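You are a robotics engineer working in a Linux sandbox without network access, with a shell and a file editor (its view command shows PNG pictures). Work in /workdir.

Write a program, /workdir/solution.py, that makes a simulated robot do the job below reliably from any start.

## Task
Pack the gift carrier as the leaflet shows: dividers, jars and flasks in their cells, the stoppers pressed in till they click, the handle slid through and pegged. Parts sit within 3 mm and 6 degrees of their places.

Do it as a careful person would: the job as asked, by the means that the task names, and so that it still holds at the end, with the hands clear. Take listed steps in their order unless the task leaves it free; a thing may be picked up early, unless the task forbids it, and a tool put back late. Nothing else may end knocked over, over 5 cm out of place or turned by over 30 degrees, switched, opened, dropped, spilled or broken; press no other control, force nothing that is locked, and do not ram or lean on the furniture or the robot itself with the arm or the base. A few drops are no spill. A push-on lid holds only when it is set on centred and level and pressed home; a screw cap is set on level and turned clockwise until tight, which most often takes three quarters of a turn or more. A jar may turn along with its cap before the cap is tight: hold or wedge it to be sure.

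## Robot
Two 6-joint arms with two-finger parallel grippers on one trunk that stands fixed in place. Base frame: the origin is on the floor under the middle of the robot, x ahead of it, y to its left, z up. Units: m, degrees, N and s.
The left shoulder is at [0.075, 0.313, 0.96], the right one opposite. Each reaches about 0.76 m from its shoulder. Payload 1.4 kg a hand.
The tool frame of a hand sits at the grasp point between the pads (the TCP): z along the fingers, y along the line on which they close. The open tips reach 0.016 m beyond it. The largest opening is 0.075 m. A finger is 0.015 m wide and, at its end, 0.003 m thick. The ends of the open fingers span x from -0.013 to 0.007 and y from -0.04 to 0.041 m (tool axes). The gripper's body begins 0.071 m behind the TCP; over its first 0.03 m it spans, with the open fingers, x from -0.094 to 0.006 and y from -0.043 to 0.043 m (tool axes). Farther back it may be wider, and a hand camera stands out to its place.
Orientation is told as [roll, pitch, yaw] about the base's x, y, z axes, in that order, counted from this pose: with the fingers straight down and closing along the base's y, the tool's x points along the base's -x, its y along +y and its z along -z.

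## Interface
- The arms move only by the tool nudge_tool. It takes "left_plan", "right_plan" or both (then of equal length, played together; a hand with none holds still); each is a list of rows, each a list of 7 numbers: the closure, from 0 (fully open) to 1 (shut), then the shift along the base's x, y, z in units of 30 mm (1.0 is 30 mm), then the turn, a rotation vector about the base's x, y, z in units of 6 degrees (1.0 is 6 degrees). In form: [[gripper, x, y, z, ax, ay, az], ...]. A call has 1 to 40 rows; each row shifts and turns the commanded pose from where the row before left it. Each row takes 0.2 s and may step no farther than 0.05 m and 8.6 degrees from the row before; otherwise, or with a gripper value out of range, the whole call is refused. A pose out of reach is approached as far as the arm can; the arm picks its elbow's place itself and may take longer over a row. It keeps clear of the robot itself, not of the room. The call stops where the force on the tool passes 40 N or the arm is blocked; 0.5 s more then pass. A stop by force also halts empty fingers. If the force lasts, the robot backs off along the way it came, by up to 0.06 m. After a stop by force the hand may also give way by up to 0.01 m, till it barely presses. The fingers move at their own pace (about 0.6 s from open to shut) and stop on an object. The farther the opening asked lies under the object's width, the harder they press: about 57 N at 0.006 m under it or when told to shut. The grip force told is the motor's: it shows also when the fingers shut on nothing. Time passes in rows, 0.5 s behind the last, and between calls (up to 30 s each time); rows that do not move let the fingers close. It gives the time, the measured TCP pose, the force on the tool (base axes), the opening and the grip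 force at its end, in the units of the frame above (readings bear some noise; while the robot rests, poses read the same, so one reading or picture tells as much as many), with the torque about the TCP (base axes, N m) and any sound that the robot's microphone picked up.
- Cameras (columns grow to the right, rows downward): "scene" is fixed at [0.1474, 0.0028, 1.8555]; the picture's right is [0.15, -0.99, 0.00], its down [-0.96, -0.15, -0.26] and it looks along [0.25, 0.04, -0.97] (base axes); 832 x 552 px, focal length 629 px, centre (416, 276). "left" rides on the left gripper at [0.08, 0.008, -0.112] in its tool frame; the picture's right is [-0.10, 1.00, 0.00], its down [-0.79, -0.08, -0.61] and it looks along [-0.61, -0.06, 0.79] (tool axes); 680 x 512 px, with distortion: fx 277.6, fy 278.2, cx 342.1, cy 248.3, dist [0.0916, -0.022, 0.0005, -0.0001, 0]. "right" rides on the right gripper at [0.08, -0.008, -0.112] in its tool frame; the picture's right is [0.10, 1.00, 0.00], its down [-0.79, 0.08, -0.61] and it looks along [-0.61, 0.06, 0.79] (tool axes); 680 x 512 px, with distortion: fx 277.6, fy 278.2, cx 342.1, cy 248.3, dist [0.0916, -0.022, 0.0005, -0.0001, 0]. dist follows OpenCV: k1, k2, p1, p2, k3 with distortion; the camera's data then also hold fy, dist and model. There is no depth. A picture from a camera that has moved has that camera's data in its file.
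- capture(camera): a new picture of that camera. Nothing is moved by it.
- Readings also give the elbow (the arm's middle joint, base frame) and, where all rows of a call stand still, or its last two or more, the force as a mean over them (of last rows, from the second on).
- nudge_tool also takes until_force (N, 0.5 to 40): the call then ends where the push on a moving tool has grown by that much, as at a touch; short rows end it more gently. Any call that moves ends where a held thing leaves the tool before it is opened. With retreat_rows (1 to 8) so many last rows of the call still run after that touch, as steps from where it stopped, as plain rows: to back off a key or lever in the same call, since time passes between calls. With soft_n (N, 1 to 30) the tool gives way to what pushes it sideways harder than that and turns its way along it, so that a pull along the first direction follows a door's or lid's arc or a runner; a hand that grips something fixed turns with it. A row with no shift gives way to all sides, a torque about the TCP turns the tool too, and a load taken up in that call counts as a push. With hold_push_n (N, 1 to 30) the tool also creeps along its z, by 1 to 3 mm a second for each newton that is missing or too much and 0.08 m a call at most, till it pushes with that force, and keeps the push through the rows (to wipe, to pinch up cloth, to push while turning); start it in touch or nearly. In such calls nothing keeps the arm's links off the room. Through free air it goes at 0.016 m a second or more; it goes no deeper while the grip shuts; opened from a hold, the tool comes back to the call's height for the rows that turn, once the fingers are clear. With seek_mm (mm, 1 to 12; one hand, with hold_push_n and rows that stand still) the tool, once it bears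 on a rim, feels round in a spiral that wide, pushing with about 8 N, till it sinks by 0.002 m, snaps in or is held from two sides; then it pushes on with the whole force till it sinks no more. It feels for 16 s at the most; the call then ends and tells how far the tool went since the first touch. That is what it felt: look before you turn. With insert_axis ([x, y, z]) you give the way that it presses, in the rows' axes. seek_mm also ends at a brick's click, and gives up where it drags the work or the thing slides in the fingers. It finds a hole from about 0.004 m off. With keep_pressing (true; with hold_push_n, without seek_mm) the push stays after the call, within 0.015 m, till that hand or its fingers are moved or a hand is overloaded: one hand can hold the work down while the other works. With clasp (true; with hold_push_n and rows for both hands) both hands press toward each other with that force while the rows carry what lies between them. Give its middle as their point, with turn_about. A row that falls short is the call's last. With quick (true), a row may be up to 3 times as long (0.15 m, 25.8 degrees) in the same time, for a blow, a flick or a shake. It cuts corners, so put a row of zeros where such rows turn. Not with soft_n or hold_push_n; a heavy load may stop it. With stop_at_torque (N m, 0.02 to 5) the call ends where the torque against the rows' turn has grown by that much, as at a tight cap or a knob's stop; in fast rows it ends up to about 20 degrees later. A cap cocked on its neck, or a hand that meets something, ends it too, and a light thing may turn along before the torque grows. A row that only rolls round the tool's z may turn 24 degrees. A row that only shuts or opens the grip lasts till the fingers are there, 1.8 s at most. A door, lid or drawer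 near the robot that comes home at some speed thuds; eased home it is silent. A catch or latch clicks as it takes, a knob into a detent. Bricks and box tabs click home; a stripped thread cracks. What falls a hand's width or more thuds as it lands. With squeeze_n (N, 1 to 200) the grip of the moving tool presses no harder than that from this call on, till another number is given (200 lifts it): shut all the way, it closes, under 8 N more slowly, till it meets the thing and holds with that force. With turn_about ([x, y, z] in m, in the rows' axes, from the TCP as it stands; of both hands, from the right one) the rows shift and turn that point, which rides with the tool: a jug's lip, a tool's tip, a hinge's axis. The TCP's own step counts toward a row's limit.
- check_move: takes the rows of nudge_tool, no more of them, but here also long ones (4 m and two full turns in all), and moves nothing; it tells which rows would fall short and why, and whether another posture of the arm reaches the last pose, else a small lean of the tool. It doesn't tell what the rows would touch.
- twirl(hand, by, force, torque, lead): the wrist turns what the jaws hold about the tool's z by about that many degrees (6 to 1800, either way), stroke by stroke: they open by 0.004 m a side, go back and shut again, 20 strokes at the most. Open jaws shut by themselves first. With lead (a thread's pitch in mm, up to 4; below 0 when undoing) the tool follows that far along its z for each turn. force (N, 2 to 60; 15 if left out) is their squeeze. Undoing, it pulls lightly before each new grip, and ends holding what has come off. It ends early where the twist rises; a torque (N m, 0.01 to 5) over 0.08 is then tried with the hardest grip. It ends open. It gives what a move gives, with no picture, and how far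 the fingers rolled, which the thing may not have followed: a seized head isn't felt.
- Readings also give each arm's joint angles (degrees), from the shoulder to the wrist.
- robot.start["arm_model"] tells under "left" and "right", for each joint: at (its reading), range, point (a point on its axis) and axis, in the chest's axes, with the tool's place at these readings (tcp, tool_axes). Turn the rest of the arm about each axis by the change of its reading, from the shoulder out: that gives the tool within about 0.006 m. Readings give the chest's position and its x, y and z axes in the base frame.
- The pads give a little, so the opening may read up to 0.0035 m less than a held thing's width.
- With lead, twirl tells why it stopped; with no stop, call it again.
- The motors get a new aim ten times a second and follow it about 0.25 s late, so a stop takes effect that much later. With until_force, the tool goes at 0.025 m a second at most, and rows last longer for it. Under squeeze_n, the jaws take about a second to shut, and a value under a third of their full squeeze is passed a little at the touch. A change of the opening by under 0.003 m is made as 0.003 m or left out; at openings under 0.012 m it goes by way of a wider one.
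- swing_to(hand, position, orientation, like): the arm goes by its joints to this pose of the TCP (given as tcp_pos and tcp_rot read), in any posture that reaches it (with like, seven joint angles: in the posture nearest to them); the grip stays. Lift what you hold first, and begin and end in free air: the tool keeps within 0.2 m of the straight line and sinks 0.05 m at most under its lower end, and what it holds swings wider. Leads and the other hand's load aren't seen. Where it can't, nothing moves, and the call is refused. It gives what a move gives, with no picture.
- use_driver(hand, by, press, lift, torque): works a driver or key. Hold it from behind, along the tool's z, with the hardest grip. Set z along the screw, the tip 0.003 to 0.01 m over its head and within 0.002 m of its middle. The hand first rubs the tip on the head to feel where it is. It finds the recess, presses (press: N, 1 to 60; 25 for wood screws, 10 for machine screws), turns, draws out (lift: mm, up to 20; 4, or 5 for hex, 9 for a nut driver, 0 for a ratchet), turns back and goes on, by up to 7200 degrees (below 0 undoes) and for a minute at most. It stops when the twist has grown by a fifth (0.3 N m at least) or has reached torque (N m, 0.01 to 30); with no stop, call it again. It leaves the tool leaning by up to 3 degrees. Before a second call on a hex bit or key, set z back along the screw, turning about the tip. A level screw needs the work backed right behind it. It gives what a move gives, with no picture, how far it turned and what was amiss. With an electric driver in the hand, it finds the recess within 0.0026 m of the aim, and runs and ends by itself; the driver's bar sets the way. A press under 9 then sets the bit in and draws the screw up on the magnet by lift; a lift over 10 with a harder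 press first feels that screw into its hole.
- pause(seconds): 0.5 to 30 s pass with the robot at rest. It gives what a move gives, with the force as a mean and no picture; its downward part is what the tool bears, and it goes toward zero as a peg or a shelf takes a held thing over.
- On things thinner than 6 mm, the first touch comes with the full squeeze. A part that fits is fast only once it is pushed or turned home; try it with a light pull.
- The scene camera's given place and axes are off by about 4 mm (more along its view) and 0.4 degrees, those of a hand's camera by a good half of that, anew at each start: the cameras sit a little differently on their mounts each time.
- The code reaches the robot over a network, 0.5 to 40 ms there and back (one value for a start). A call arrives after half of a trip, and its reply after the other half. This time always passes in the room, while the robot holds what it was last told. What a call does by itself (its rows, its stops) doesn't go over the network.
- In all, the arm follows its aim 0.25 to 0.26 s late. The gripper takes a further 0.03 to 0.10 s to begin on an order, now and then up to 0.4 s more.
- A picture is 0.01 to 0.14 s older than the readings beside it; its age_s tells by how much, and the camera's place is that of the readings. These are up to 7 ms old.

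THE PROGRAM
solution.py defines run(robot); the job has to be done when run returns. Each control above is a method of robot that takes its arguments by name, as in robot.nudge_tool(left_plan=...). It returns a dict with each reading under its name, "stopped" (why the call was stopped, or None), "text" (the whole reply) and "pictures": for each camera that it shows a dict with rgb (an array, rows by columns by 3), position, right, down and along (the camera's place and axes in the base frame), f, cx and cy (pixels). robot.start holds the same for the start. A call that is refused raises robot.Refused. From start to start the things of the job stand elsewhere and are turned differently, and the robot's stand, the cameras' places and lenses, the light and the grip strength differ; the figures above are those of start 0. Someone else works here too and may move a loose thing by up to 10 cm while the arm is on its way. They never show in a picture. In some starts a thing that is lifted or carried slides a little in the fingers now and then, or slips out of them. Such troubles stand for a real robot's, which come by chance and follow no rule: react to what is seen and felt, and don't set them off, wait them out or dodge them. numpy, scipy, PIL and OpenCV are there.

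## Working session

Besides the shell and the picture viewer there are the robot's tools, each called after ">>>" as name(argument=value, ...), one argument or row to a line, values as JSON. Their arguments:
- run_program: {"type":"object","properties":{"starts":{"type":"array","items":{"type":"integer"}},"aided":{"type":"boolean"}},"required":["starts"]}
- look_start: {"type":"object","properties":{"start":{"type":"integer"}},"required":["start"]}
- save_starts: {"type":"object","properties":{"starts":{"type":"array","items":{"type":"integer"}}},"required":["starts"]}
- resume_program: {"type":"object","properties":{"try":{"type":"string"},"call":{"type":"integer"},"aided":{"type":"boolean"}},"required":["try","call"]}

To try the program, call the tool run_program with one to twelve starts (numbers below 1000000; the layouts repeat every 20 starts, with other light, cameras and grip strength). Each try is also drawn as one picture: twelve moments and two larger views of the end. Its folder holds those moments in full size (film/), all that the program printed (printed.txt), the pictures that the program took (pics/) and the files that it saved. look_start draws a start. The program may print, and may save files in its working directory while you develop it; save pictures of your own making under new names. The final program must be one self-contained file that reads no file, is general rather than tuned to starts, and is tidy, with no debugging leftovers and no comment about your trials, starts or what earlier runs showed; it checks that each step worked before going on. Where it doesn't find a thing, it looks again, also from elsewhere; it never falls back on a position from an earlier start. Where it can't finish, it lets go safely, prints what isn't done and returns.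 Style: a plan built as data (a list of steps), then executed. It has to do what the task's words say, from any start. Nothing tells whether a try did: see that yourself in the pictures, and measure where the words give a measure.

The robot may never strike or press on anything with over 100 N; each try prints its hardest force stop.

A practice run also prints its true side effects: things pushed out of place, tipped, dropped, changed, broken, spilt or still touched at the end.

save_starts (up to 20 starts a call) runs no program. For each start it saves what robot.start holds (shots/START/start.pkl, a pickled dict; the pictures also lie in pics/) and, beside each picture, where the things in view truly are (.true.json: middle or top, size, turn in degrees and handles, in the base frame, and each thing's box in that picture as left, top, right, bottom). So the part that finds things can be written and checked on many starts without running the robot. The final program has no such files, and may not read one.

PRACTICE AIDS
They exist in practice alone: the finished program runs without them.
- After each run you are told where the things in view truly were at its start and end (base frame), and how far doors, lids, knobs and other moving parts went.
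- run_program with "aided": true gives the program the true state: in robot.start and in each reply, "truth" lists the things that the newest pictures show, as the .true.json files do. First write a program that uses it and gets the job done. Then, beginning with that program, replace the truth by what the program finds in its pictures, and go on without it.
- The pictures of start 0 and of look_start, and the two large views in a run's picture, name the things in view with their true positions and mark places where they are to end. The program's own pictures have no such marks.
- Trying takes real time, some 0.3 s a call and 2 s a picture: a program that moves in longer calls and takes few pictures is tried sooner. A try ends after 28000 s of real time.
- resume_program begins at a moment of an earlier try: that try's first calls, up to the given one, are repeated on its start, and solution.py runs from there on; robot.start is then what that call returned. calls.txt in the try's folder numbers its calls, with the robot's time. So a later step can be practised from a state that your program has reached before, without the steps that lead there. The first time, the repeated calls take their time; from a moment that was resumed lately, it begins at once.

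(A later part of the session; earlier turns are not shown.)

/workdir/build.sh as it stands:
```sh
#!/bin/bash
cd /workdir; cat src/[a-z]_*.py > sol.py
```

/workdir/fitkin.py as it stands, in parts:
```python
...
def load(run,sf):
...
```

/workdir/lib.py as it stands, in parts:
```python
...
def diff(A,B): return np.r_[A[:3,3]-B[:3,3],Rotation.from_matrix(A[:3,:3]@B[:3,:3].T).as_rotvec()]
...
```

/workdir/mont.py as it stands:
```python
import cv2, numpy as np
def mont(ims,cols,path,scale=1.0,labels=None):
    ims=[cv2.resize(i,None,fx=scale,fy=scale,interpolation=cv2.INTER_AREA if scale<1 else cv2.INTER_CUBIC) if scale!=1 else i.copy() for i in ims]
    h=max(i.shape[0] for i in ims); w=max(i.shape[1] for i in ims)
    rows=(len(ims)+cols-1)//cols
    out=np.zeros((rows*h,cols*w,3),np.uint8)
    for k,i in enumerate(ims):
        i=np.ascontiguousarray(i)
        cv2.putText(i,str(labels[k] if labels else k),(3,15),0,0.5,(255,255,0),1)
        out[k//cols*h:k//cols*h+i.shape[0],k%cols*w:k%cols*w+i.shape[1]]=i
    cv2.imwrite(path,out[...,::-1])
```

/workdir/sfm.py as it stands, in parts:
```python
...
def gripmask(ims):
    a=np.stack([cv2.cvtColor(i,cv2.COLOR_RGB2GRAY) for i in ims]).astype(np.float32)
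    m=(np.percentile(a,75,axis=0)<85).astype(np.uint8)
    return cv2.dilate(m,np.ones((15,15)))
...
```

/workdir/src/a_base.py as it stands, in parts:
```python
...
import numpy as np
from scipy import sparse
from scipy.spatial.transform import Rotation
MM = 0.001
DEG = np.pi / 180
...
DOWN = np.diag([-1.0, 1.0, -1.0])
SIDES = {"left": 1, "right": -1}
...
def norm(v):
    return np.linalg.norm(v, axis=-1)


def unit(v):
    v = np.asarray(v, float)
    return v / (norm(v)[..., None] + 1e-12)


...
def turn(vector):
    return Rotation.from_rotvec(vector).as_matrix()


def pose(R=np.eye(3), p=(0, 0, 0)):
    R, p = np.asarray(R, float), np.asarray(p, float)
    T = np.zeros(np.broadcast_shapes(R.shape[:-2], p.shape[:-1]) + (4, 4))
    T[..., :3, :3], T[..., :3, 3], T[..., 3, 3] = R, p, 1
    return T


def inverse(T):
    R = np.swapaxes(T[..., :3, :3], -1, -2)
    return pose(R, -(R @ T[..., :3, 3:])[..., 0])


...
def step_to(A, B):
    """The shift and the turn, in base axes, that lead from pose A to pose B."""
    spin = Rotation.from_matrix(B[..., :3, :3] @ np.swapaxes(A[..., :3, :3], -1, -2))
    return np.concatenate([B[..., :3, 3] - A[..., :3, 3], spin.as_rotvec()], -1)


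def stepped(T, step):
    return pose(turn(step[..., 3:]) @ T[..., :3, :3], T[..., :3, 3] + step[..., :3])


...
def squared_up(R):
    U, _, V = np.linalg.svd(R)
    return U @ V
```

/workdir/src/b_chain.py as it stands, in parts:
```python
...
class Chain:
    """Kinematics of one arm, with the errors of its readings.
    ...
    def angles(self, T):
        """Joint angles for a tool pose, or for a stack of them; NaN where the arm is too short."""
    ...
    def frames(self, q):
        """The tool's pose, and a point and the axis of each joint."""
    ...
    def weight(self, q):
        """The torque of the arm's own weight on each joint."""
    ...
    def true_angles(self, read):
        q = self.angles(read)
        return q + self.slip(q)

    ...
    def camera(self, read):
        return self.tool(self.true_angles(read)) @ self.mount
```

View /workdir/v/a.png

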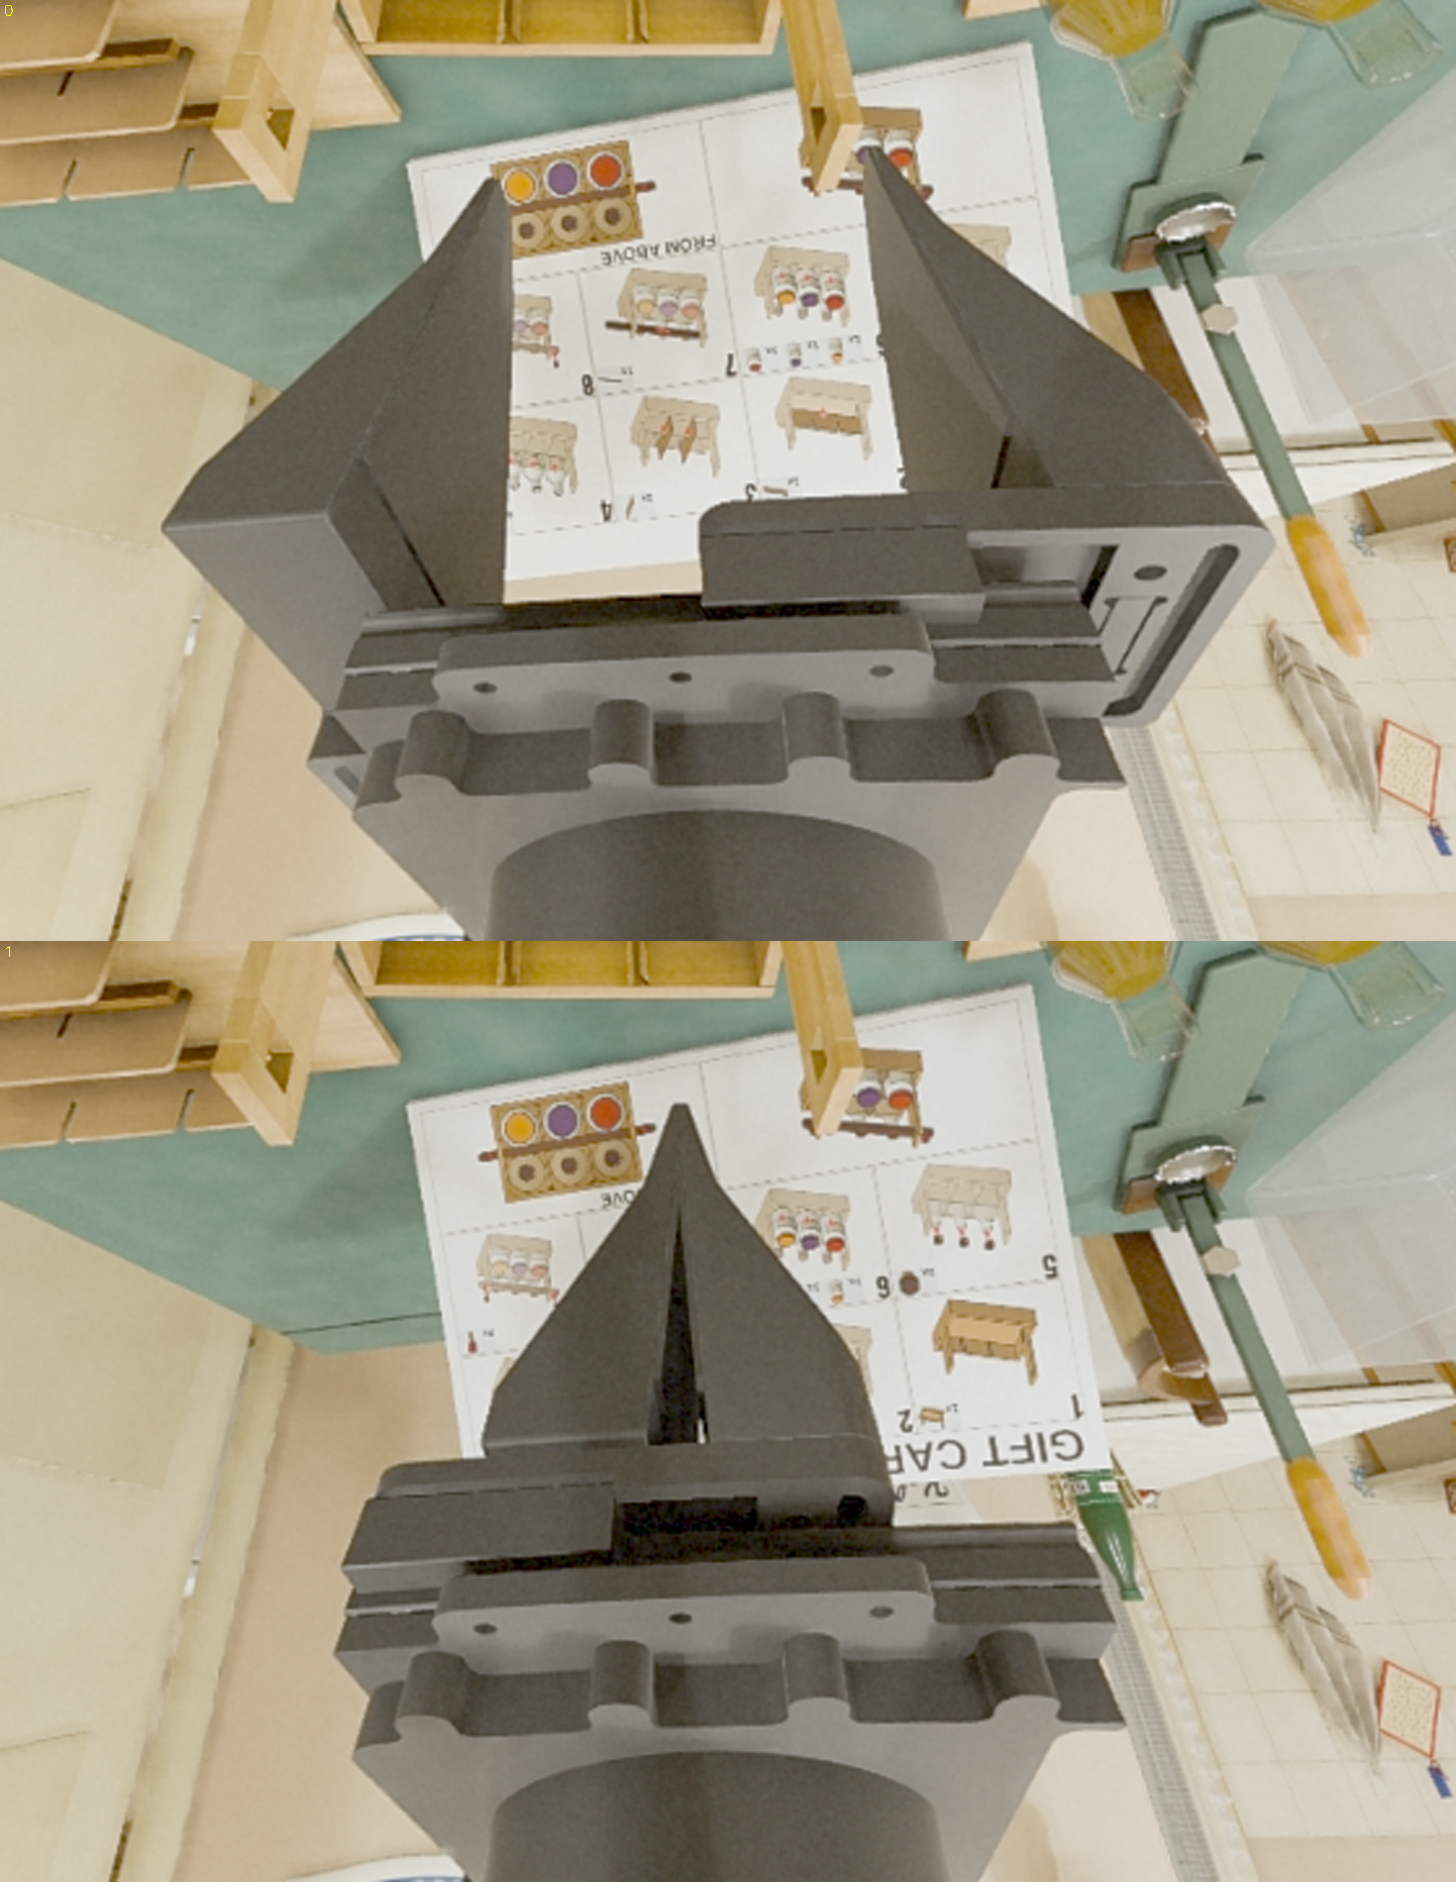

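View /workdir/v/b.png

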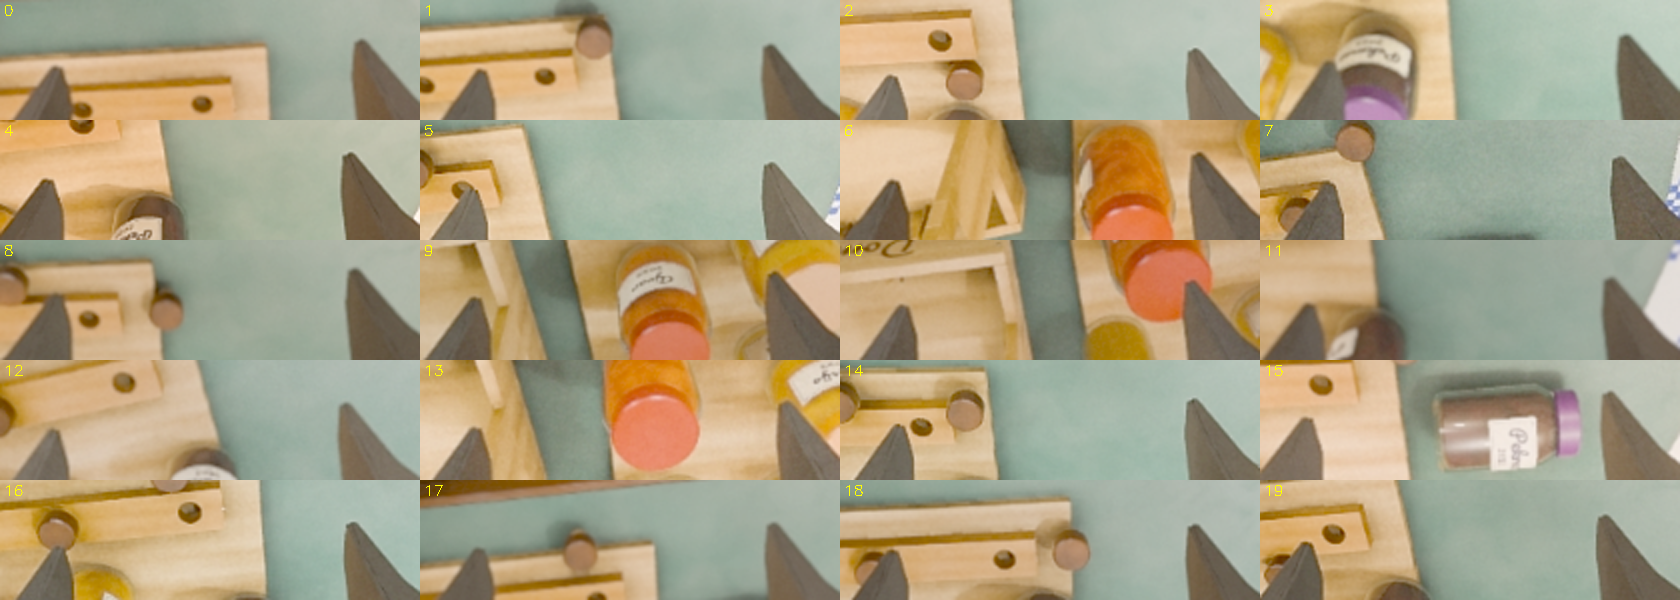

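```bash
cd /workdir; cat > src/c_view.py <<'E'
# ---------------------------------------------------------------- pictures

class View:
    """A picture, with the best known pose of its camera."""

    def __init__(self, name, picture, read=None, opening=0.0):
        self.name, self.read, self.opening = name, read, opening
        self.rgb = np.ascontiguousarray(picture["rgb"])
        self.focal = np.array([picture["f"], picture.get("fy", picture["f"])])
        self.centre = np.array([picture["cx"], picture["cy"]])
        self.dist = np.array(picture.get("dist", np.zeros(5)), float)
        axes = squared_up(np.stack([picture["right"], picture["down"], picture["along"]], 1))
        self.T = pose(axes, picture["position"])
        self.size = np.array(self.rgb.shape[1::-1])
        self.free = np.ones(self.rgb.shape[:2], np.uint8)
        self.cache = {}

    def project(self, points):
        """Pixels of points in the base frame; far outside for what the camera cannot see."""
        local = (points - self.T[:3, 3]) @ self.T[:3, :3]
        depth = np.maximum(local[..., 2], 1e-6)
        x, y = local[..., 0] / depth, local[..., 1] / depth
        r2 = np.minimum(x * x + y * y, 3.0)
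        k1, k2, p1, p2, k3 = self.dist
        gain = 1 + r2 * (k1 + r2 * (k2 + r2 * k3))
        u = x * gain + 2 * p1 * x * y + p2 * (r2 + 2 * x * x)
        v = y * gain + 2 * p2 * x * y + p1 * (r2 + 2 * y * y)
        return np.clip(np.stack([u, v], -1) * self.focal + self.centre, -2e4, 2e4)

    def normalised(self, pixels):
        K = np.array([[self.focal[0], 0, self.centre[0]], [0, self.focal[1], self.centre[1]], [0, 0, 1]])
        return cv2.undistortPointsIter(np.float64(pixels)[:, None], K, self.dist, None, None, (3, 30, 1e-8))[:, 0]

    def rays(self, normalised):
        return unit(np.c_[normalised, np.ones(len(normalised))] @ self.T[:3, :3].T)


def sample(image, pixels):
    """Values of an image at an array of pixels; 0 outside."""
    flat = pixels.reshape(-1, 2).astype(np.float32)
    padded = np.resize(flat, (len(flat) // 1024 + 1, 1024, 2))
    values = cv2.remap(image, padded, None, cv2.INTER_LINEAR)
    return values.reshape(-1, *image.shape[2:])[:len(flat)].reshape(pixels.shape[:-1] + image.shape[2:])


E
cat > src/g_calib.py <<'E'
# ---------------------------------------------------------------- calibration

ERROR_MEAN = np.r_[np.zeros(6), np.array([0, 0.05, 0.08, 0.4, 0.3, 0]) * DEG, np.zeros(6)]
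ERROR_SPREAD = np.r_[np.array([2, 1.5, 1.5, 3, 2, 3]) * DEG, np.array([0.001, 0.04, 0.06, 0.3, 0.3, 0.001]) * DEG,
                     np.full(3, 2 * MM), np.full(3, 0.25 * DEG)]
JOINT_PLAY = np.array([0.08, 0.04, 0.05, 0.1, 0.12, 0.15]) * DEG


def feature_tracks(views):
    """Points seen in three views or more: the view, the track and the place in the picture of each sighting."""
    sift = cv2.SIFT_create(1400, contrastThreshold=0.02, enable_precise_upscale=True)
    places, looks = [], []
    for view in views:
        keys, look = sift.detectAndCompute(cv2.cvtColor(view.rgb, cv2.COLOR_RGB2GRAY), view.free)
        places.append(view.normalised([key.pt for key in keys]))
        looks.append(np.sqrt(look / look.sum(axis=1, keepdims=True)))
    first = np.cumsum([0] + [len(p) for p in places])
    pairs = []
    for i, j in itertools.combinations(range(len(views)), 2):
        alike = looks[i] @ looks[j].T
        a = np.arange(len(alike))
        b = alike.argmax(axis=1)
        mutual, best = alike.argmax(axis=0)[b] == a, alike[a, b]
        alike[a, b] = 0
        plane = unit(np.cross(views[j].T[:3, 3] - views[i].T[:3, 3], views[i].rays(places[i])))
        good = mutual & (1 - best < 0.58 * (1 - alike.max(axis=1)))
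        good &= np.abs(np.sum(plane * views[j].rays(places[j][b]), -1)) < 0.2
        a, b = a[good], b[good]
        if len(a) < 14:
            continue
        _, agree = cv2.findEssentialMat(places[i][a], places[j][b], np.eye(3), cv2.RANSAC, 0.99, 1 / 280)
        if agree is not None and agree.sum() >= 12 and agree.mean() > 0.5:
            pairs.append(np.c_[a + first[i], b + first[j]][agree[:, 0] > 0])
    pairs = np.concatenate(pairs)
    graph = sparse.coo_matrix((np.ones(len(pairs)), pairs.T), shape=(first[-1], first[-1]))
    track = sparse.csgraph.connected_components(graph, directed=False)[1]
    seen_in = np.repeat(np.arange(len(views)), np.diff(first))
    count = np.bincount(track)
    distinct = np.bincount(np.unique(np.c_[track, seen_in], axis=0)[:, 0])
    keep = ((count >= 3) & (count == distinct))[track]
    return seen_in[keep], np.unique(track[keep], return_inverse=True)[1], np.concatenate(places)[keep]


def triangulate(cameras, seen_in, track, places):
    rays = unit(np.einsum("nij,nj->ni", cameras[seen_in, :3, :3], np.c_[places, np.ones(len(places))]))
    across = np.eye(3) - rays[:, :, None] * rays[:, None]
    A, b = np.zeros((track.max() + 1, 3, 3)), np.zeros((track.max() + 1, 3, 1))
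    np.add.at(A, track, across)
    np.add.at(b, track, across @ cameras[seen_in, :3, 3:])
    return np.linalg.solve(A + 1e-6 * np.eye(3), b)[..., 0]


def camera_jacobian(chain, read):
    """How the camera's pose changes with each of the arm's errors."""
    q = chain.true_angles(read)
    tool, points, axes = chain.frames(q)
    joints = np.r_[np.cross(axes, (tool @ chain.mount)[:3, 3] - points).T, axes.T]
    return np.c_[joints, joints * chain.weight(q), np.kron(np.eye(2), tool[:3, :3])]


def calibrate(chains, views, seats):
    """Bundle adjustment of the views under the arms' kinematics.

    `seats` holds for each arm what the sight of its own fingers tells of its camera's seat, as a mean
    and an information matrix. Sets the arms' errors and the views' poses, and returns the points.
    """
    seen_in, track, places = feature_tracks(views)
    focal = np.array([view.focal[0] for view in views])[seen_in]
    given = np.array([view.T for view in views])
    cameras = given.copy()
    n, m = 6 * len(views) + 36, len(places)
    slot = {side: slice(n - 36 + 18 * k, n - 18 + 18 * k) for k, side in enumerate(chains)}
    for round_, scale in enumerate([30, 30, 20, 10, 10, 5, 5, 3, 2, 2, 1, 1, 0.7, 0.7, 0.5, 0.5, 0.5, 0.5]):
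        if round_ in (0, 3, 6, 10):
            points = triangulate(cameras, seen_in, track, places)
        offset = points[track] - cameras[seen_in, :3, 3]
        local = np.einsum("nji,nj->ni", cameras[seen_in, :3, :3], offset)
        depth = np.maximum(local[:, 2:], 0.05)
        miss = (local[:, :2] / depth - places) * focal[:, None]
        trust = (local[:, 2] > 0.05) / np.sqrt(1 + (norm(miss) / scale) ** 2) / max(0.4, scale / 4)
        lens = np.concatenate([np.eye(2) + np.zeros((m, 1, 1)), -(local[:, :2] / depth)[..., None]], 2)
        by_point = (lens * (focal * trust / depth[:, 0])[:, None, None]) @ np.swapaxes(cameras[seen_in, :3, :3], 1, 2)
        by_camera = np.concatenate([-by_point, np.cross(by_point, offset[:, None])], 2)
        Jp = sparse.bsr_matrix((by_point, track, np.arange(m + 1)), shape=(2 * m, 3 * len(points))).tocsr()
        Jc = sparse.bsr_matrix((by_camera, seen_in, np.arange(m + 1)), shape=(2 * m, n)).tocsr()
        residual = (miss * trust[:, None]).ravel()
        blocks = (Jp.T @ Jp + sparse.identity(3 * len(points))).tobsr((3, 3))
        blocks.data = np.linalg.inv(blocks.data)
        mixed = Jc.T @ Jp
        H = (Jc.T @ Jc - mixed @ blocks @ mixed.T).toarray()
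        g = Jc.T @ residual - mixed @ (blocks @ (Jp.T @ residual))
        for i, view in enumerate(views):
            J = np.eye(6, n, 6 * i)
            if view.name in chains:
                chain = chains[view.name]
                J[:, slot[view.name]] = -camera_jacobian(chain, view.read)
                play = J[:, slot[view.name]][:, :6] * JOINT_PLAY
                spread = play @ play.T + np.diag(np.repeat([0.15 * MM, 0.03 * DEG], 3) ** 2)
                expected = chain.camera(view.read)
            else:
                spread, expected = np.diag(np.repeat([5 * MM, 0.4 * DEG], 3) ** 2), given[i]
            weighted = J.T @ np.linalg.inv(spread)
            H += weighted @ J
            g += weighted @ step_to(expected, cameras[i])
        for side, chain in chains.items():
            mean, information = ERROR_MEAN.copy(), np.diag(ERROR_SPREAD ** -2.0)
            mean[12:], information[12:, 12:] = seats[side]
            H[slot[side], slot[side]] += information
            g[slot[side]] += information @ (chain.errors - mean)
        change = -np.linalg.solve(H, g)
        points = points - (blocks @ (Jp.T @ residual + mixed.T @ change)).reshape(-1, 3)
        cameras = stepped(cameras, change[:-36].reshape(-1, 6))
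        for side, chain in chains.items():
            chain.errors = chain.errors + change[slot[side]]
    for view, T in zip(views, cameras):
        view.T = T
    good = norm(miss) < 1
    sure = (np.bincount(track, good) >= 3) & (np.trace(blocks.data, axis1=1, axis2=2) < (4 * MM) ** 2)
    return points[sure], np.bincount(seen_in, good, len(views))


E
sed -i 's/^from scipy import sparse/from scipy import sparse\nfrom scipy.sparse.csgraph import connected_components/' src/a_base.py; sed -i 's/sparse.csgraph.connected_components/connected_components/' src/g_calib.py
./build.sh
cat > dev.py <<'E'
import pickle,time
from sol import *
from mont import mont
np.set_printoptions(precision=2,suppress=True,linewidth=200)
def rpy(r,p,y): return Rotation.from_euler('xyz',[r,p,y],degrees=True).as_matrix()@DOWN
U=np.array([1000]*3+[1/DEG]*3)
def loadlog(path):
    D=pickle.load(open(path,'rb')); chains={h:Chain(D['start'],h) for h in SIDES}; V=[]
    for l in D['log']:
        h=l['cam']
        if h=='scene': v=View(h,l['pic'])
        else:
            v=View(h,l['pic'],None,l['read'][h+'_opening'])
            v.read=pose(v.T[:3,:3]@chains[h].given_mount[:3,:3].T,l['read'][h+'_tcp_pos'])
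        v.tag=l['tag']; v.all=l['read']; V.append(v)
    return D,chains,V
E
cat > t1.py <<'E'
from dev import *
from sfm import gripmask
D,ch,V=loadlog('runs/004_start16/log.pkl')
for h in SIDES:
    m=gripmask([v.rgb for v in V if v.name==h])
    for v in V:
        if v.name==h: v.free=1-m
        if v.name==h and v.opening<0.01: v.free[200:,200:480]=0
t=time.time()
seats={h:(np.zeros(6),np.diag(ERROR_SPREAD[12:]**-2.)) for h in SIDES}
pts,n=calibrate(ch,V,seats)
print(time.time()-t,len(pts),n)
for h in SIDES: print(ch[h].errors[:12]/DEG,ch[h].errors[12:]*U)
for h in SIDES:
    r=np.array([step_to(ch[h].camera(v.read),v.T)*U for v in V if v.name==h]); print(r.std(0))
    r=np.array([ch[h].angles(v.T@inverse(ch[h].mount))-ch[h].true_angles(v.read) for v in V if v.name==h]); print(r.std(0)/DEG)
z=pts[(pts[:,0]>.3)&(pts[:,0]<.7)&(abs(pts[:,1])<.5),2]; print(np.histogram(z,np.arange(.750,.781,.001))[0])
pickle.dump((ch,V,pts,D['start']['truth']),open('cal16.pkl','wb'))
E
python3 t1.py
```

```text
20.216175079345703 905 [123. 226. 166. 194.  32. 198. 250. 200. 170. 199.  19.  36.  19.  22.   0.  12.  49.   1.   1.   2.  66.  64.  33.   3.  55.   0.  39.   0. 151.  79.  91. 143. 138.  69. 202. 152. 209. 117.  90.
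   7. 104.   0. 117.   6.   0.  21.  74.  69. 116.  73.  30.  25.   6.  17. 452. 186. 455. 121. 429. 243. 439. 208. 431.  78. 434.  79. 428. 214. 414. 177. 108.]
[ 1.62  0.54 -0.21  0.86 -0.75  2.38  0.    0.02  0.09  0.36  0.77  0.  ] [ 2.16  0.86 -1.28  0.05 -0.17 -0.01]
[ 1.35  0.04  0.08 -3.28  0.92 -2.72  0.    0.04  0.05  0.47  0.91 -0.  ] [-2.33 -0.24  4.33 -0.25 -0.19 -0.01]
[0.23 0.39 0.17 0.06 0.05 0.13]
[0.08 0.02 0.02 0.05 0.06 0.08]
[0.26 0.32 0.11 0.04 0.05 0.1 ]
[0.05 0.02 0.02 0.03 0.06 0.05]
[ 0  1  0  1  0  0  3  2  4  5  3  5  4  7 10  6  2  4  8  6  4  9  6  5  5  5  4  2  6  3  6]
```

```bash
cd /workdir; cat >> dev.py <<'E'
def ortho(v,T,xr,yr,s=8,grid=10,gamma=0.8):
    """picture of the plane z=0 of frame T; x to the right, y up (mm)"""
    xs=np.arange(xr[0],xr[1],1/s)+.5/s; ys=np.arange(yr[1],yr[0],-1/s)-.5/s
    P=np.stack([*np.meshgrid(xs,ys),np.zeros((len(ys),len(xs)))],-1)*MM
    uv=v.project(P@T[:3,:3].T+T[:3,3]).astype(np.float32)
    im=cv2.remap(v.rgb,uv,None,cv2.INTER_CUBIC); im=(255*(im/255.)**gamma).astype(np.uint8)
    o=im.copy()
    for x in np.arange(np.ceil(xr[0]/grid)*grid,xr[1],grid):
        u=int((x-xr[0])*s); cv2.line(o,(u,0),(u,len(ys)),(0,255,255),1); cv2.putText(im,'%d'%x,(u+1,len(ys)-3),0,.35,(255,255,255),1)
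    for y in np.arange(np.ceil(yr[0]/grid)*grid,yr[1],grid):
        u=int((yr[1]-y)*s); cv2.line(o,(0,u),(len(xs),u),(0,255,255),1); cv2.putText(im,'%d'%y,(1,u-1),0,.35,(255,255,255),1)
    return cv2.addWeighted(im,.75,o,.25,0)
def plane(T,o,x,y): return T@pose(np.stack([x,y,np.cross(x,y)],1),np.array(o)*MM)
def tpose(t):
    c=np.array(t['centre']); c[2]=t['foot_top_z'][0]; return pose(turn(EZ*t['yaw']*DEG),c)
E
cat > t2.py <<'E'
from dev import *
ch,V,pts,TT=pickle.load(open('cal16.pkl','rb'))
C=tpose(TT[0])
ims=[ortho(V[i],plane(C,(-96,0,0),EY,EZ),(-75,75),(-5,180),4) for i in(1,4,6)]
ims+=[ortho(V[i],plane(C,(96,0,0),-EY,EZ),(-75,75),(-5,180),4) for i in(29,35,55)]
mont(ims,3,'v/a.png')
ims=[ortho(V[i],plane(C,(0,0,45),EX,EY),(-110,110),(-80,80),4) for i in(1,4,30,35)]
mont(ims,2,'v/b.png')
E
python3 t2.py
```

```text
(no output)
```

View /workdir/v/a.png

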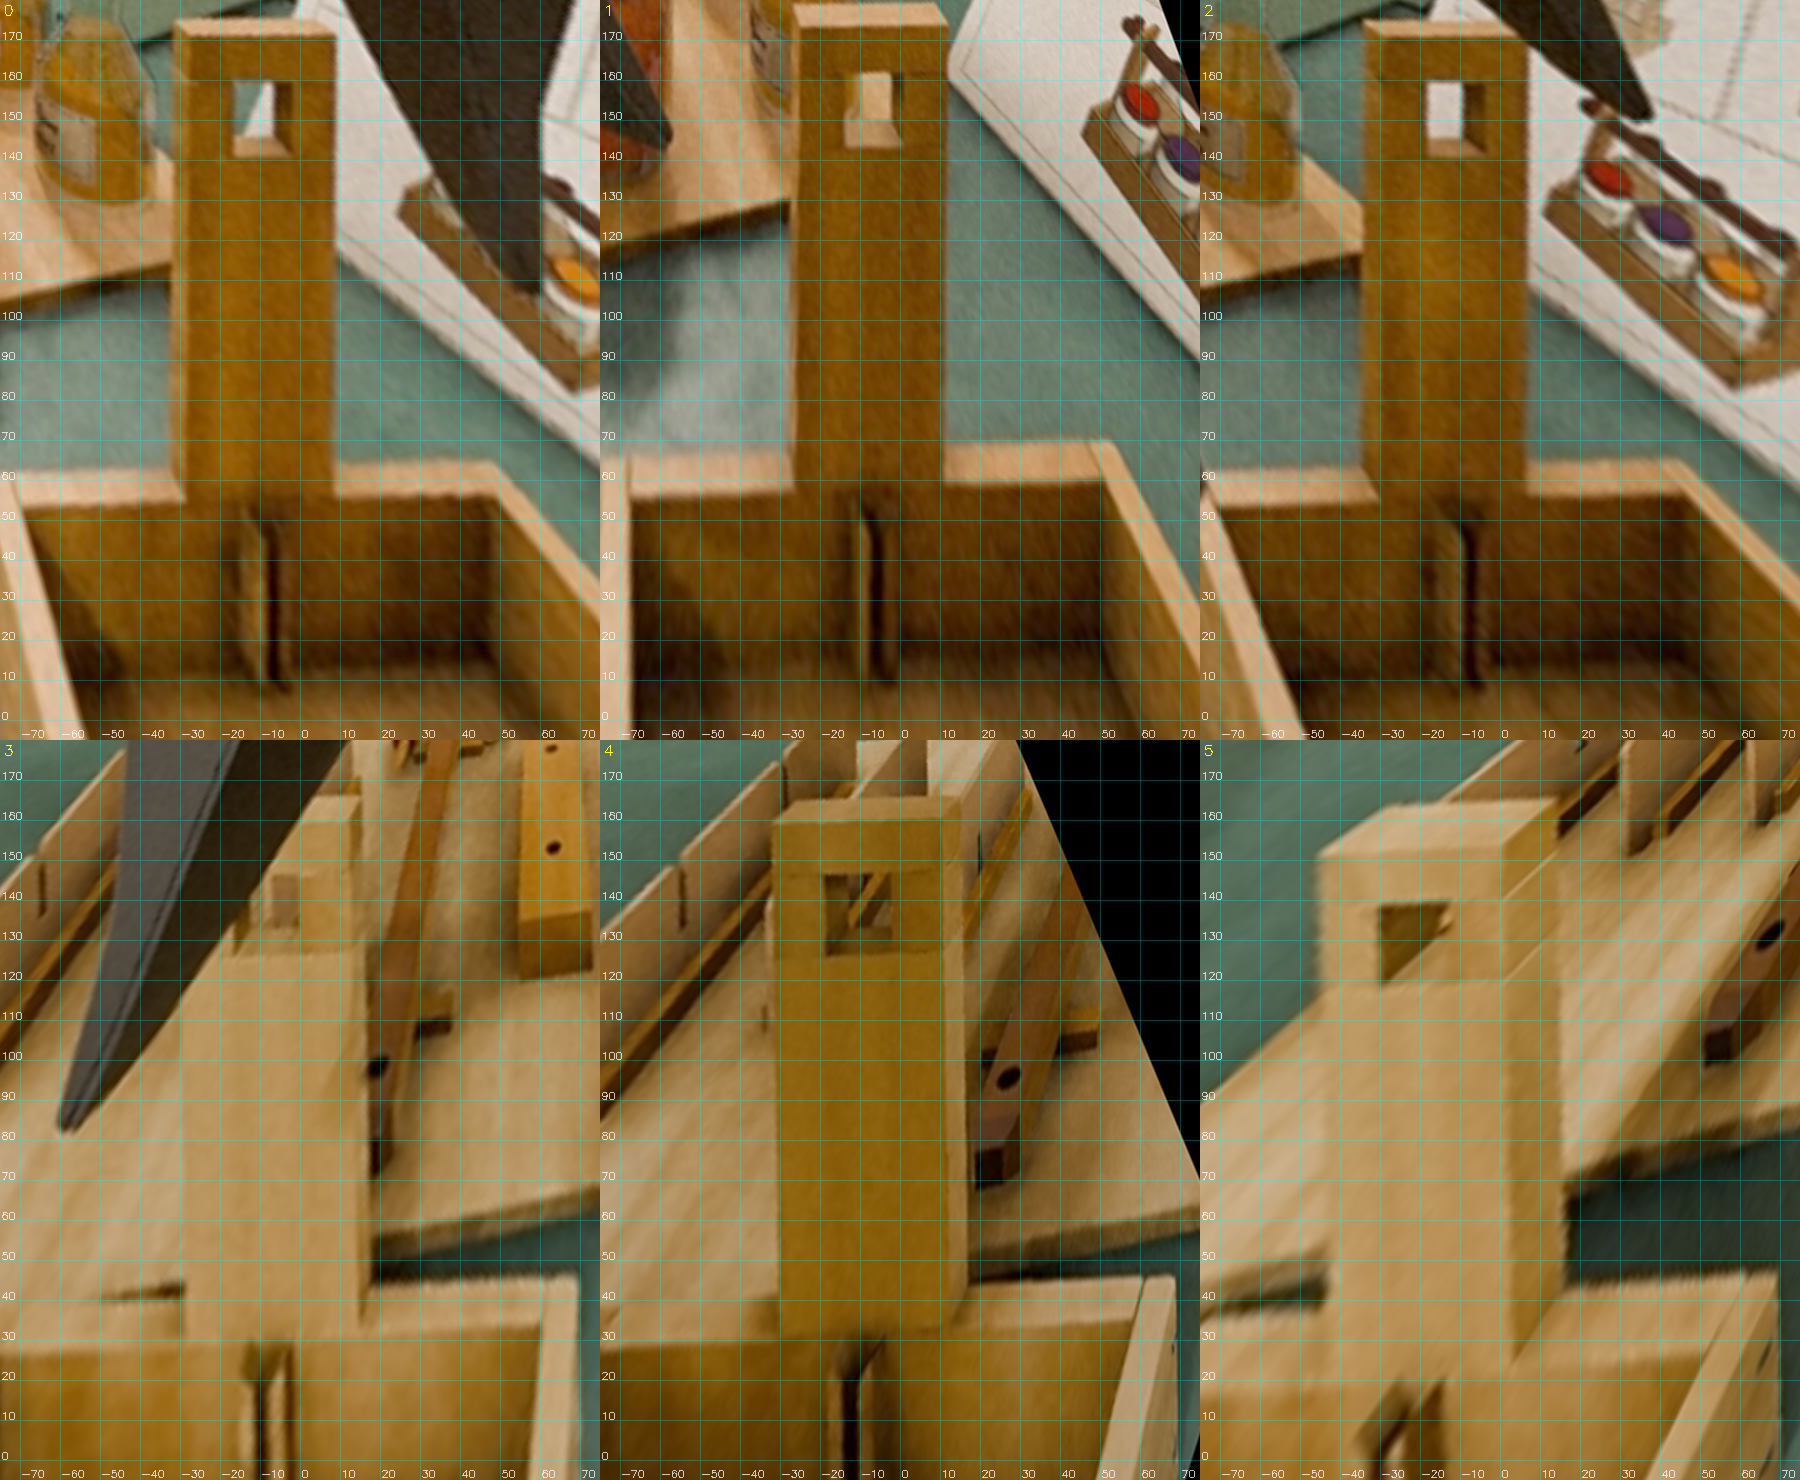

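View /workdir/v/b.png

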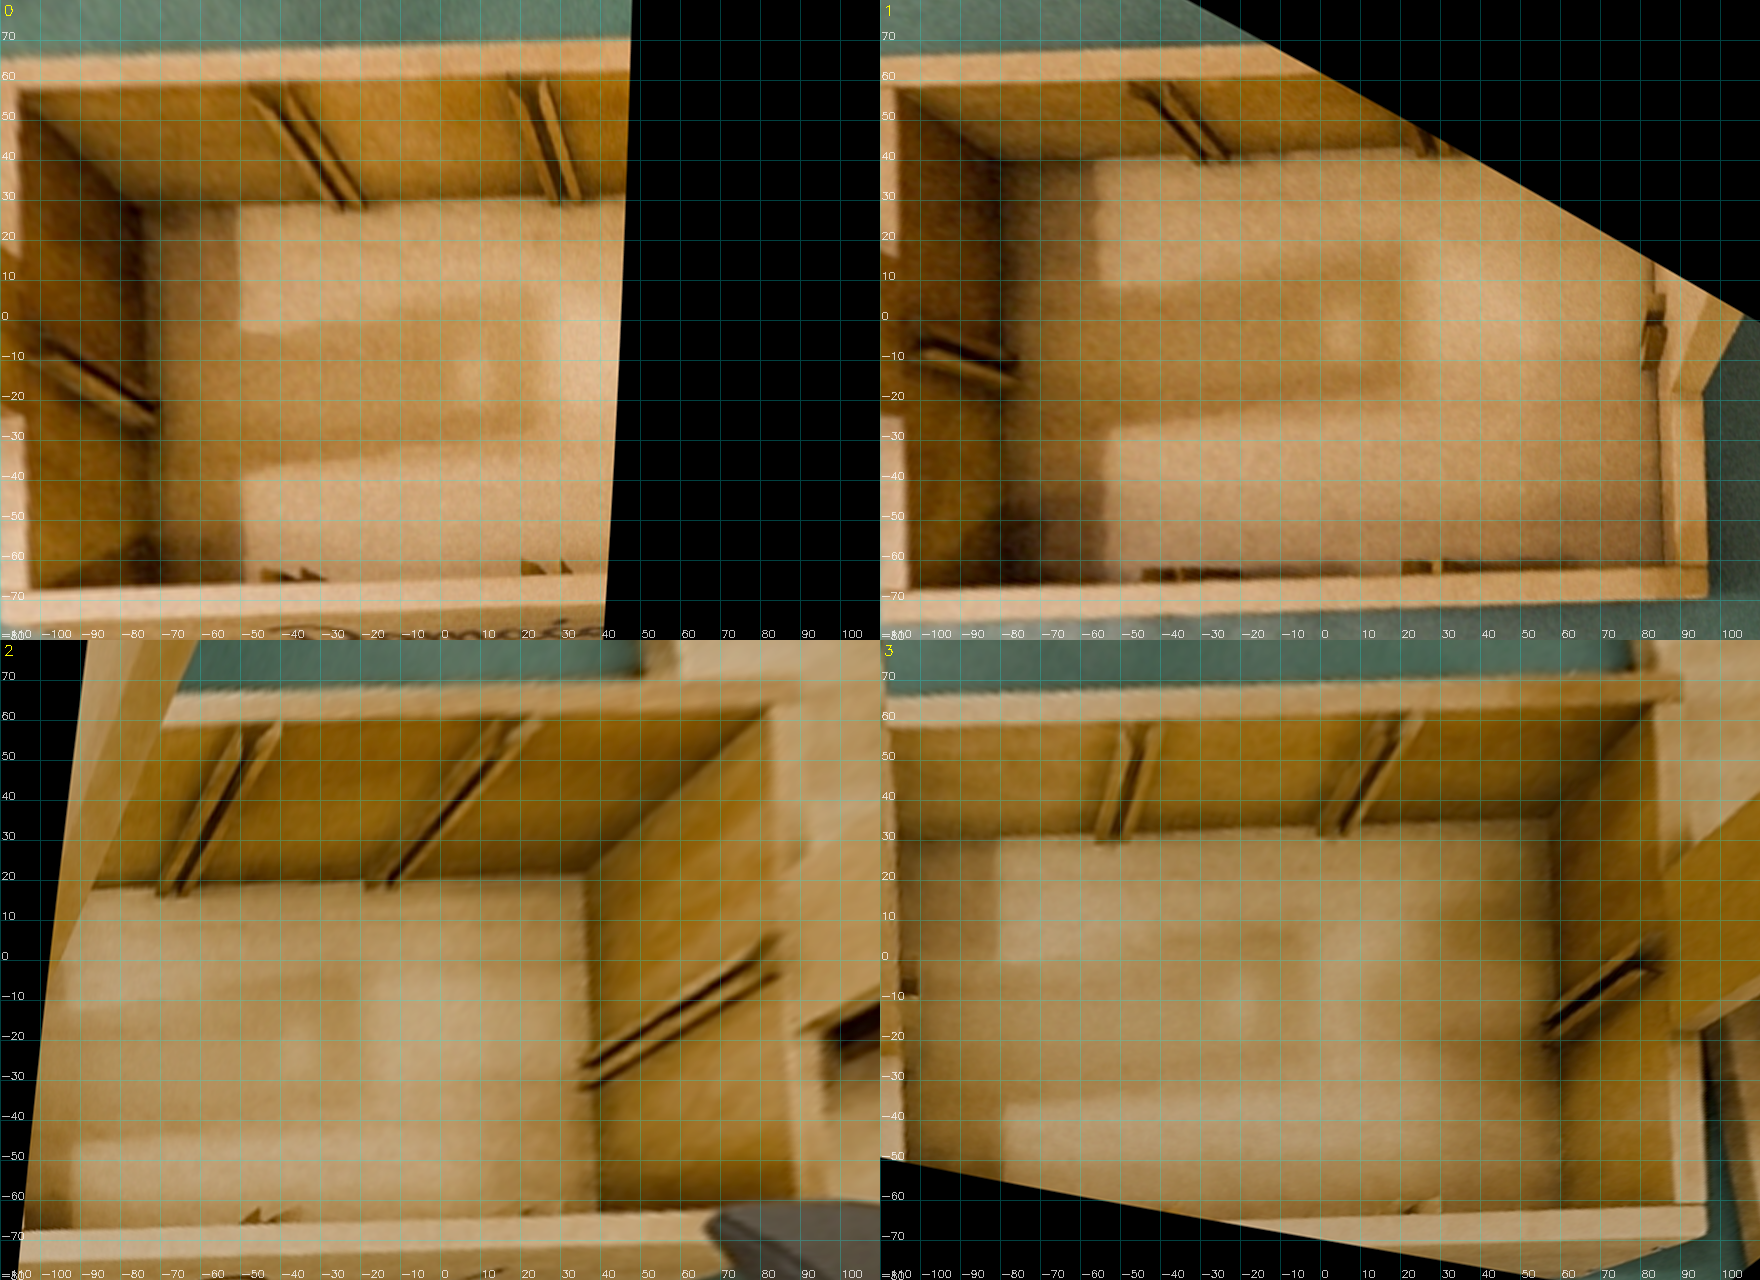

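```bash
cd /workdir; cat > t3.py <<'E'
from dev import *
for run,sf in(('runs/003_start16/log.pkl','sfm16.pkl'),('runs/003_start0/log.pkl','sfm0.pkl')):
    D,ch,V=loadlog(run); S=pickle.load(open(sf,'rb'))
    X=S['X']; X=X[(X[:,0]>.25)&(X[:,0]<.7)&(abs(X[:,1])<.6)&(abs(X[:,2]-.765)<.03)]
    print(run,len(X))
    for h in SIDES:
        idx=[i for i,v in enumerate(V) if v.name==h and S['nin'][i]>50]; c=ch[h]
        q=np.array([c.angles(V[i].read) for i in idx]); Tt=np.array([pose(S['R'][i],S['C'][i]) for i in idx]); w=c.weight(q); L0=c.links.copy()
        prev=np.array([c.angles(V[i-1].read) if V[i-1].name==h else c.angles(V[i].read) for i in idx]); dq=np.sign(q-prev)
        def model(x):
            c.links=L0+x[24:28]
            T=c.tool(q+x[:6]+x[6:12]*w+x[29:35]*dq+x[35:41]*np.tanh(w/.05))@stepped(c.given_mount,x[12:18]); c.links=L0
            B=pose(turn(x[21:24]),c.base+x[18:21])@pose(np.eye(3),-c.base)
            T=B@T; T[:,:3,3]=(T[:,:3,3]-[.4,0,1.1])*(1+x[28])+[.4,0,1.1]
            return T
        W=np.array([1/.0005]*3+[1/(.08*DEG)]*3)
        for name,ls,ds in(('base',1e-6,1e-6),('base+play',1e-6,.2),('base+play+links',3e-3,.2)):
            sp=np.r_[ERROR_SPREAD[:6],ERROR_SPREAD[6:12]*2,ERROR_SPREAD[12:],[.03]*3,[.05,.05,1e-6],[ls]*4,.005,[ds*DEG]*12]
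            x=np.zeros(41); ww=1
            for it in range(6):
                f=lambda x:(step_to(Tt,model(x))*W).ravel()
                r=f(x); J=np.stack([(f(x+1e-6*e)-r)/1e-6 for e in np.eye(41)],1); ww=1/(1+(r/2)**2) if it>1 else np.ones(len(r))
                H=J.T@(J*ww[:,None])+np.diag(sp**-2.); x=x-np.linalg.solve(H,J.T@(r*ww)+x/sp**2)
            r=step_to(Tt,model(x))*U; sd=np.sqrt(np.diag(np.linalg.inv(H)))
            print(h,name,len(idx),'res',np.median(abs(r),0)*1.48)
            print('    off',x[:6]/DEG,'sag',x[6:12]/DEG,'mount',x[12:18]*U,'base',x[18:24]*U,'links',x[24:29]*1000)
            if ds>.1 and ls<1e-4: print('    play',x[29:35]/DEG,x[35:41]/DEG,'sd base',sd[18:24]*U)
        e=np.array([step_to(V[i].read,T@inverse(c.given_mount))*U for i,T in zip(idx,Tt)]); print('   tcp err mean',e.mean(0),'sd',e.std(0))
E
python3 t3.py
```

```text
runs/003_start16/log.pkl 380
left base 34 res [0.28 0.39 0.37 0.07 0.07 0.15]
    off [ 0.06  0.25 -0.29  1.4  -0.79  2.45] sag [0.   0.03 0.03 0.53 1.39 0.  ] mount [ 1.51  0.85 -1.84  0.02 -0.12 -0.01] base [ 6.14 -2.51 -0.43 -0.27 -0.24  0.  ] links [ 0.   -0.    0.    0.   -1.62]
left base+play 34 res [0.34 0.39 0.5  0.03 0.03 0.1 ]
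    off [ 0.04  0.25 -0.16  1.26 -0.78  2.45] sag [0.   0.03 0.03 0.31 0.76 0.  ] mount [ 1.49  0.78 -1.92  0.01 -0.14 -0.01] base [ 6.03 -2.46 -0.02 -0.28 -0.29  0.  ] links [ 0.   -0.    0.    0.   -1.54]
    play [-0.02 -0.01  0.   -0.03 -0.1  -0.08] [ 0.    0.09 -0.    0.12  0.06  0.  ] sd base [0.31 0.43 0.98 0.03 0.04 0.  ]
left base+play+links 34 res [0.37 0.4  0.55 0.03 0.04 0.1 ]
    off [ 0.04  0.14 -0.19  1.29 -0.78  2.44] sag [0.   0.03 0.04 0.36 0.76 0.  ] mount [ 1.31  0.78 -2.1   0.01 -0.14 -0.01] base [ 6.35 -2.81  0.47 -0.27 -0.28  0.  ] links [ 0.77 -0.45 -0.78  0.4  -0.44]
   tcp err mean [-0.45 -4.99 -1.86 -0.66  1.49 -2.2 ] sd [2.04 3.48 2.28 0.96 0.99 0.34]
right base 30 res [0.36 0.44 0.77 0.08 0.07 0.17]
    off [-0.45 -0.02 -0.21 -2.84  1.03 -2.72] sag [0.   0.04 0.03 0.56 1.72 0.  ] mount [-2.46  0.15  4.79 -0.27 -0.22 -0.02] base [-11.37  -1.57   4.3   -0.32  -0.1   -0.  ] links [-0.   0.  -0.   0.  -2.6]
right base+play 30 res [0.34 0.56 0.86 0.08 0.05 0.14]
    off [-0.45 -0.05 -0.24 -2.84  1.04 -2.7 ] sag [0.   0.04 0.03 0.49 0.9  0.  ] mount [-2.56  0.04  4.71 -0.27 -0.23 -0.01] base [-11.45  -1.26   4.14  -0.36  -0.06  -0.  ] links [-0.    0.   -0.    0.   -1.36]
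    play [-0.05 -0.04 -0.    0.01 -0.02 -0.05] [ 0.   -0.   -0.    0.07  0.1   0.  ] sd base [0.38 0.42 1.08 0.04 0.04 0.  ]
right base+play+links 30 res [0.37 0.57 0.81 0.08 0.05 0.14]
    off [-0.43 -0.01 -0.28 -2.9   1.04 -2.69] sag [0.   0.04 0.04 0.5  0.91 0.  ] mount [-2.67 -0.04  4.24 -0.26 -0.22 -0.01] base [-10.89  -0.84   5.09  -0.36  -0.07  -0.  ] links [-1.05 -0.04  0.13  1.16 -0.12]
   tcp err mean [ 1.61  3.05  2.04  0.43 -2.31  2.4 ] sd [2.31 5.24 3.8  1.32 0.73 0.23]
runs/003_start0/log.pkl 428
left base 36 res [0.53 0.6  0.6  0.06 0.13 0.16]
    off [-0.02  0.64  0.43  3.9  -0.93  1.15] sag [ 0.    0.04 -0.11  0.93  1.23  0.  ] mount [-1.37 -0.3   1.52 -0.   -0.07  0.02] base [14.39  1.97 -5.89  0.51 -1.76 -0.  ] links [ 0.   -0.    0.    0.   -0.87]
left base+play 36 res [0.53 0.47 0.55 0.06 0.1  0.11]
    off [-0.05  0.65  0.58  3.69 -0.94  1.12] sag [ 0.    0.03 -0.11  0.88  0.45  0.  ] mount [-1.45 -0.34  1.4   0.   -0.07  0.02] base [14.38  2.03 -5.44  0.54 -1.79 -0.  ] links [ 0.  -0.  -0.   0.  -0.2]
    play [-0.03 -0.02 -0.01  0.03 -0.07 -0.09] [0.   0.04 0.01 0.11 0.11 0.  ] sd base [0.34 0.45 1.   0.04 0.05 0.  ]
left base+play+links 36 res [0.39 0.47 0.54 0.07 0.09 0.12]
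    off [-0.04  0.53  0.33  3.77 -0.93  1.14] sag [ 0.    0.03 -0.07  0.88  0.48  0.  ] mount [-1.45 -0.3   1.13  0.01 -0.08  0.02] base [14.23  2.1  -5.06  0.54 -1.79 -0.  ] links [ 1.37  0.52 -1.18  1.48 -0.87]
   tcp err mean [ 0.14 -3.27 -3.93 -0.87  2.79 -1.24] sd [2.5  5.11 4.07 1.74 0.83 0.29]
right base 34 res [0.35 0.61 0.64 0.11 0.11 0.16]
    off [ 0.13  0.5  -0.03 -0.87 -0.79 -3.07] sag [0.   0.04 0.07 0.64 1.78 0.  ] mount [ 1.28  0.21 -2.06  0.1  -0.25 -0.03] base [-3.64  2.99 -6.01  0.59 -1.72  0.  ] links [-0.    0.   -0.    0.    0.46]
right base+play 34 res [0.45 0.52 0.6  0.05 0.09 0.1 ]
    off [ 0.13  0.45  0.2  -0.94 -0.8  -3.07] sag [0.   0.05 0.03 0.49 0.75 0.  ] mount [ 1.32  0.14 -2.11  0.1  -0.26 -0.03] base [-3.8   3.02 -5.83  0.57 -1.71  0.  ] links [-0.    0.   -0.    0.    0.52]
    play [-0.01 -0.03  0.02 -0.02 -0.07 -0.08] [0.   0.01 0.   0.08 0.09 0.  ] sd base [0.35 0.36 0.98 0.03 0.04 0.  ]
right base+play+links 34 res [0.43 0.54 0.49 0.05 0.09 0.1 ]
    off [ 0.14  0.36  0.02 -0.94 -0.81 -3.07] sag [0.   0.05 0.09 0.48 0.72 0.  ] mount [ 1.44 -0.05 -2.83  0.1  -0.26 -0.02] base [-3.82  3.05 -4.97  0.57 -1.7   0.  ] links [ 1.3   0.59 -1.37  2.11  0.25]
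   tcp err mean [-2.07 -0.03  0.18 -0.68 -1.85  2.87] sd [2.36 1.91 2.02 0.6  0.73 0.39]
```

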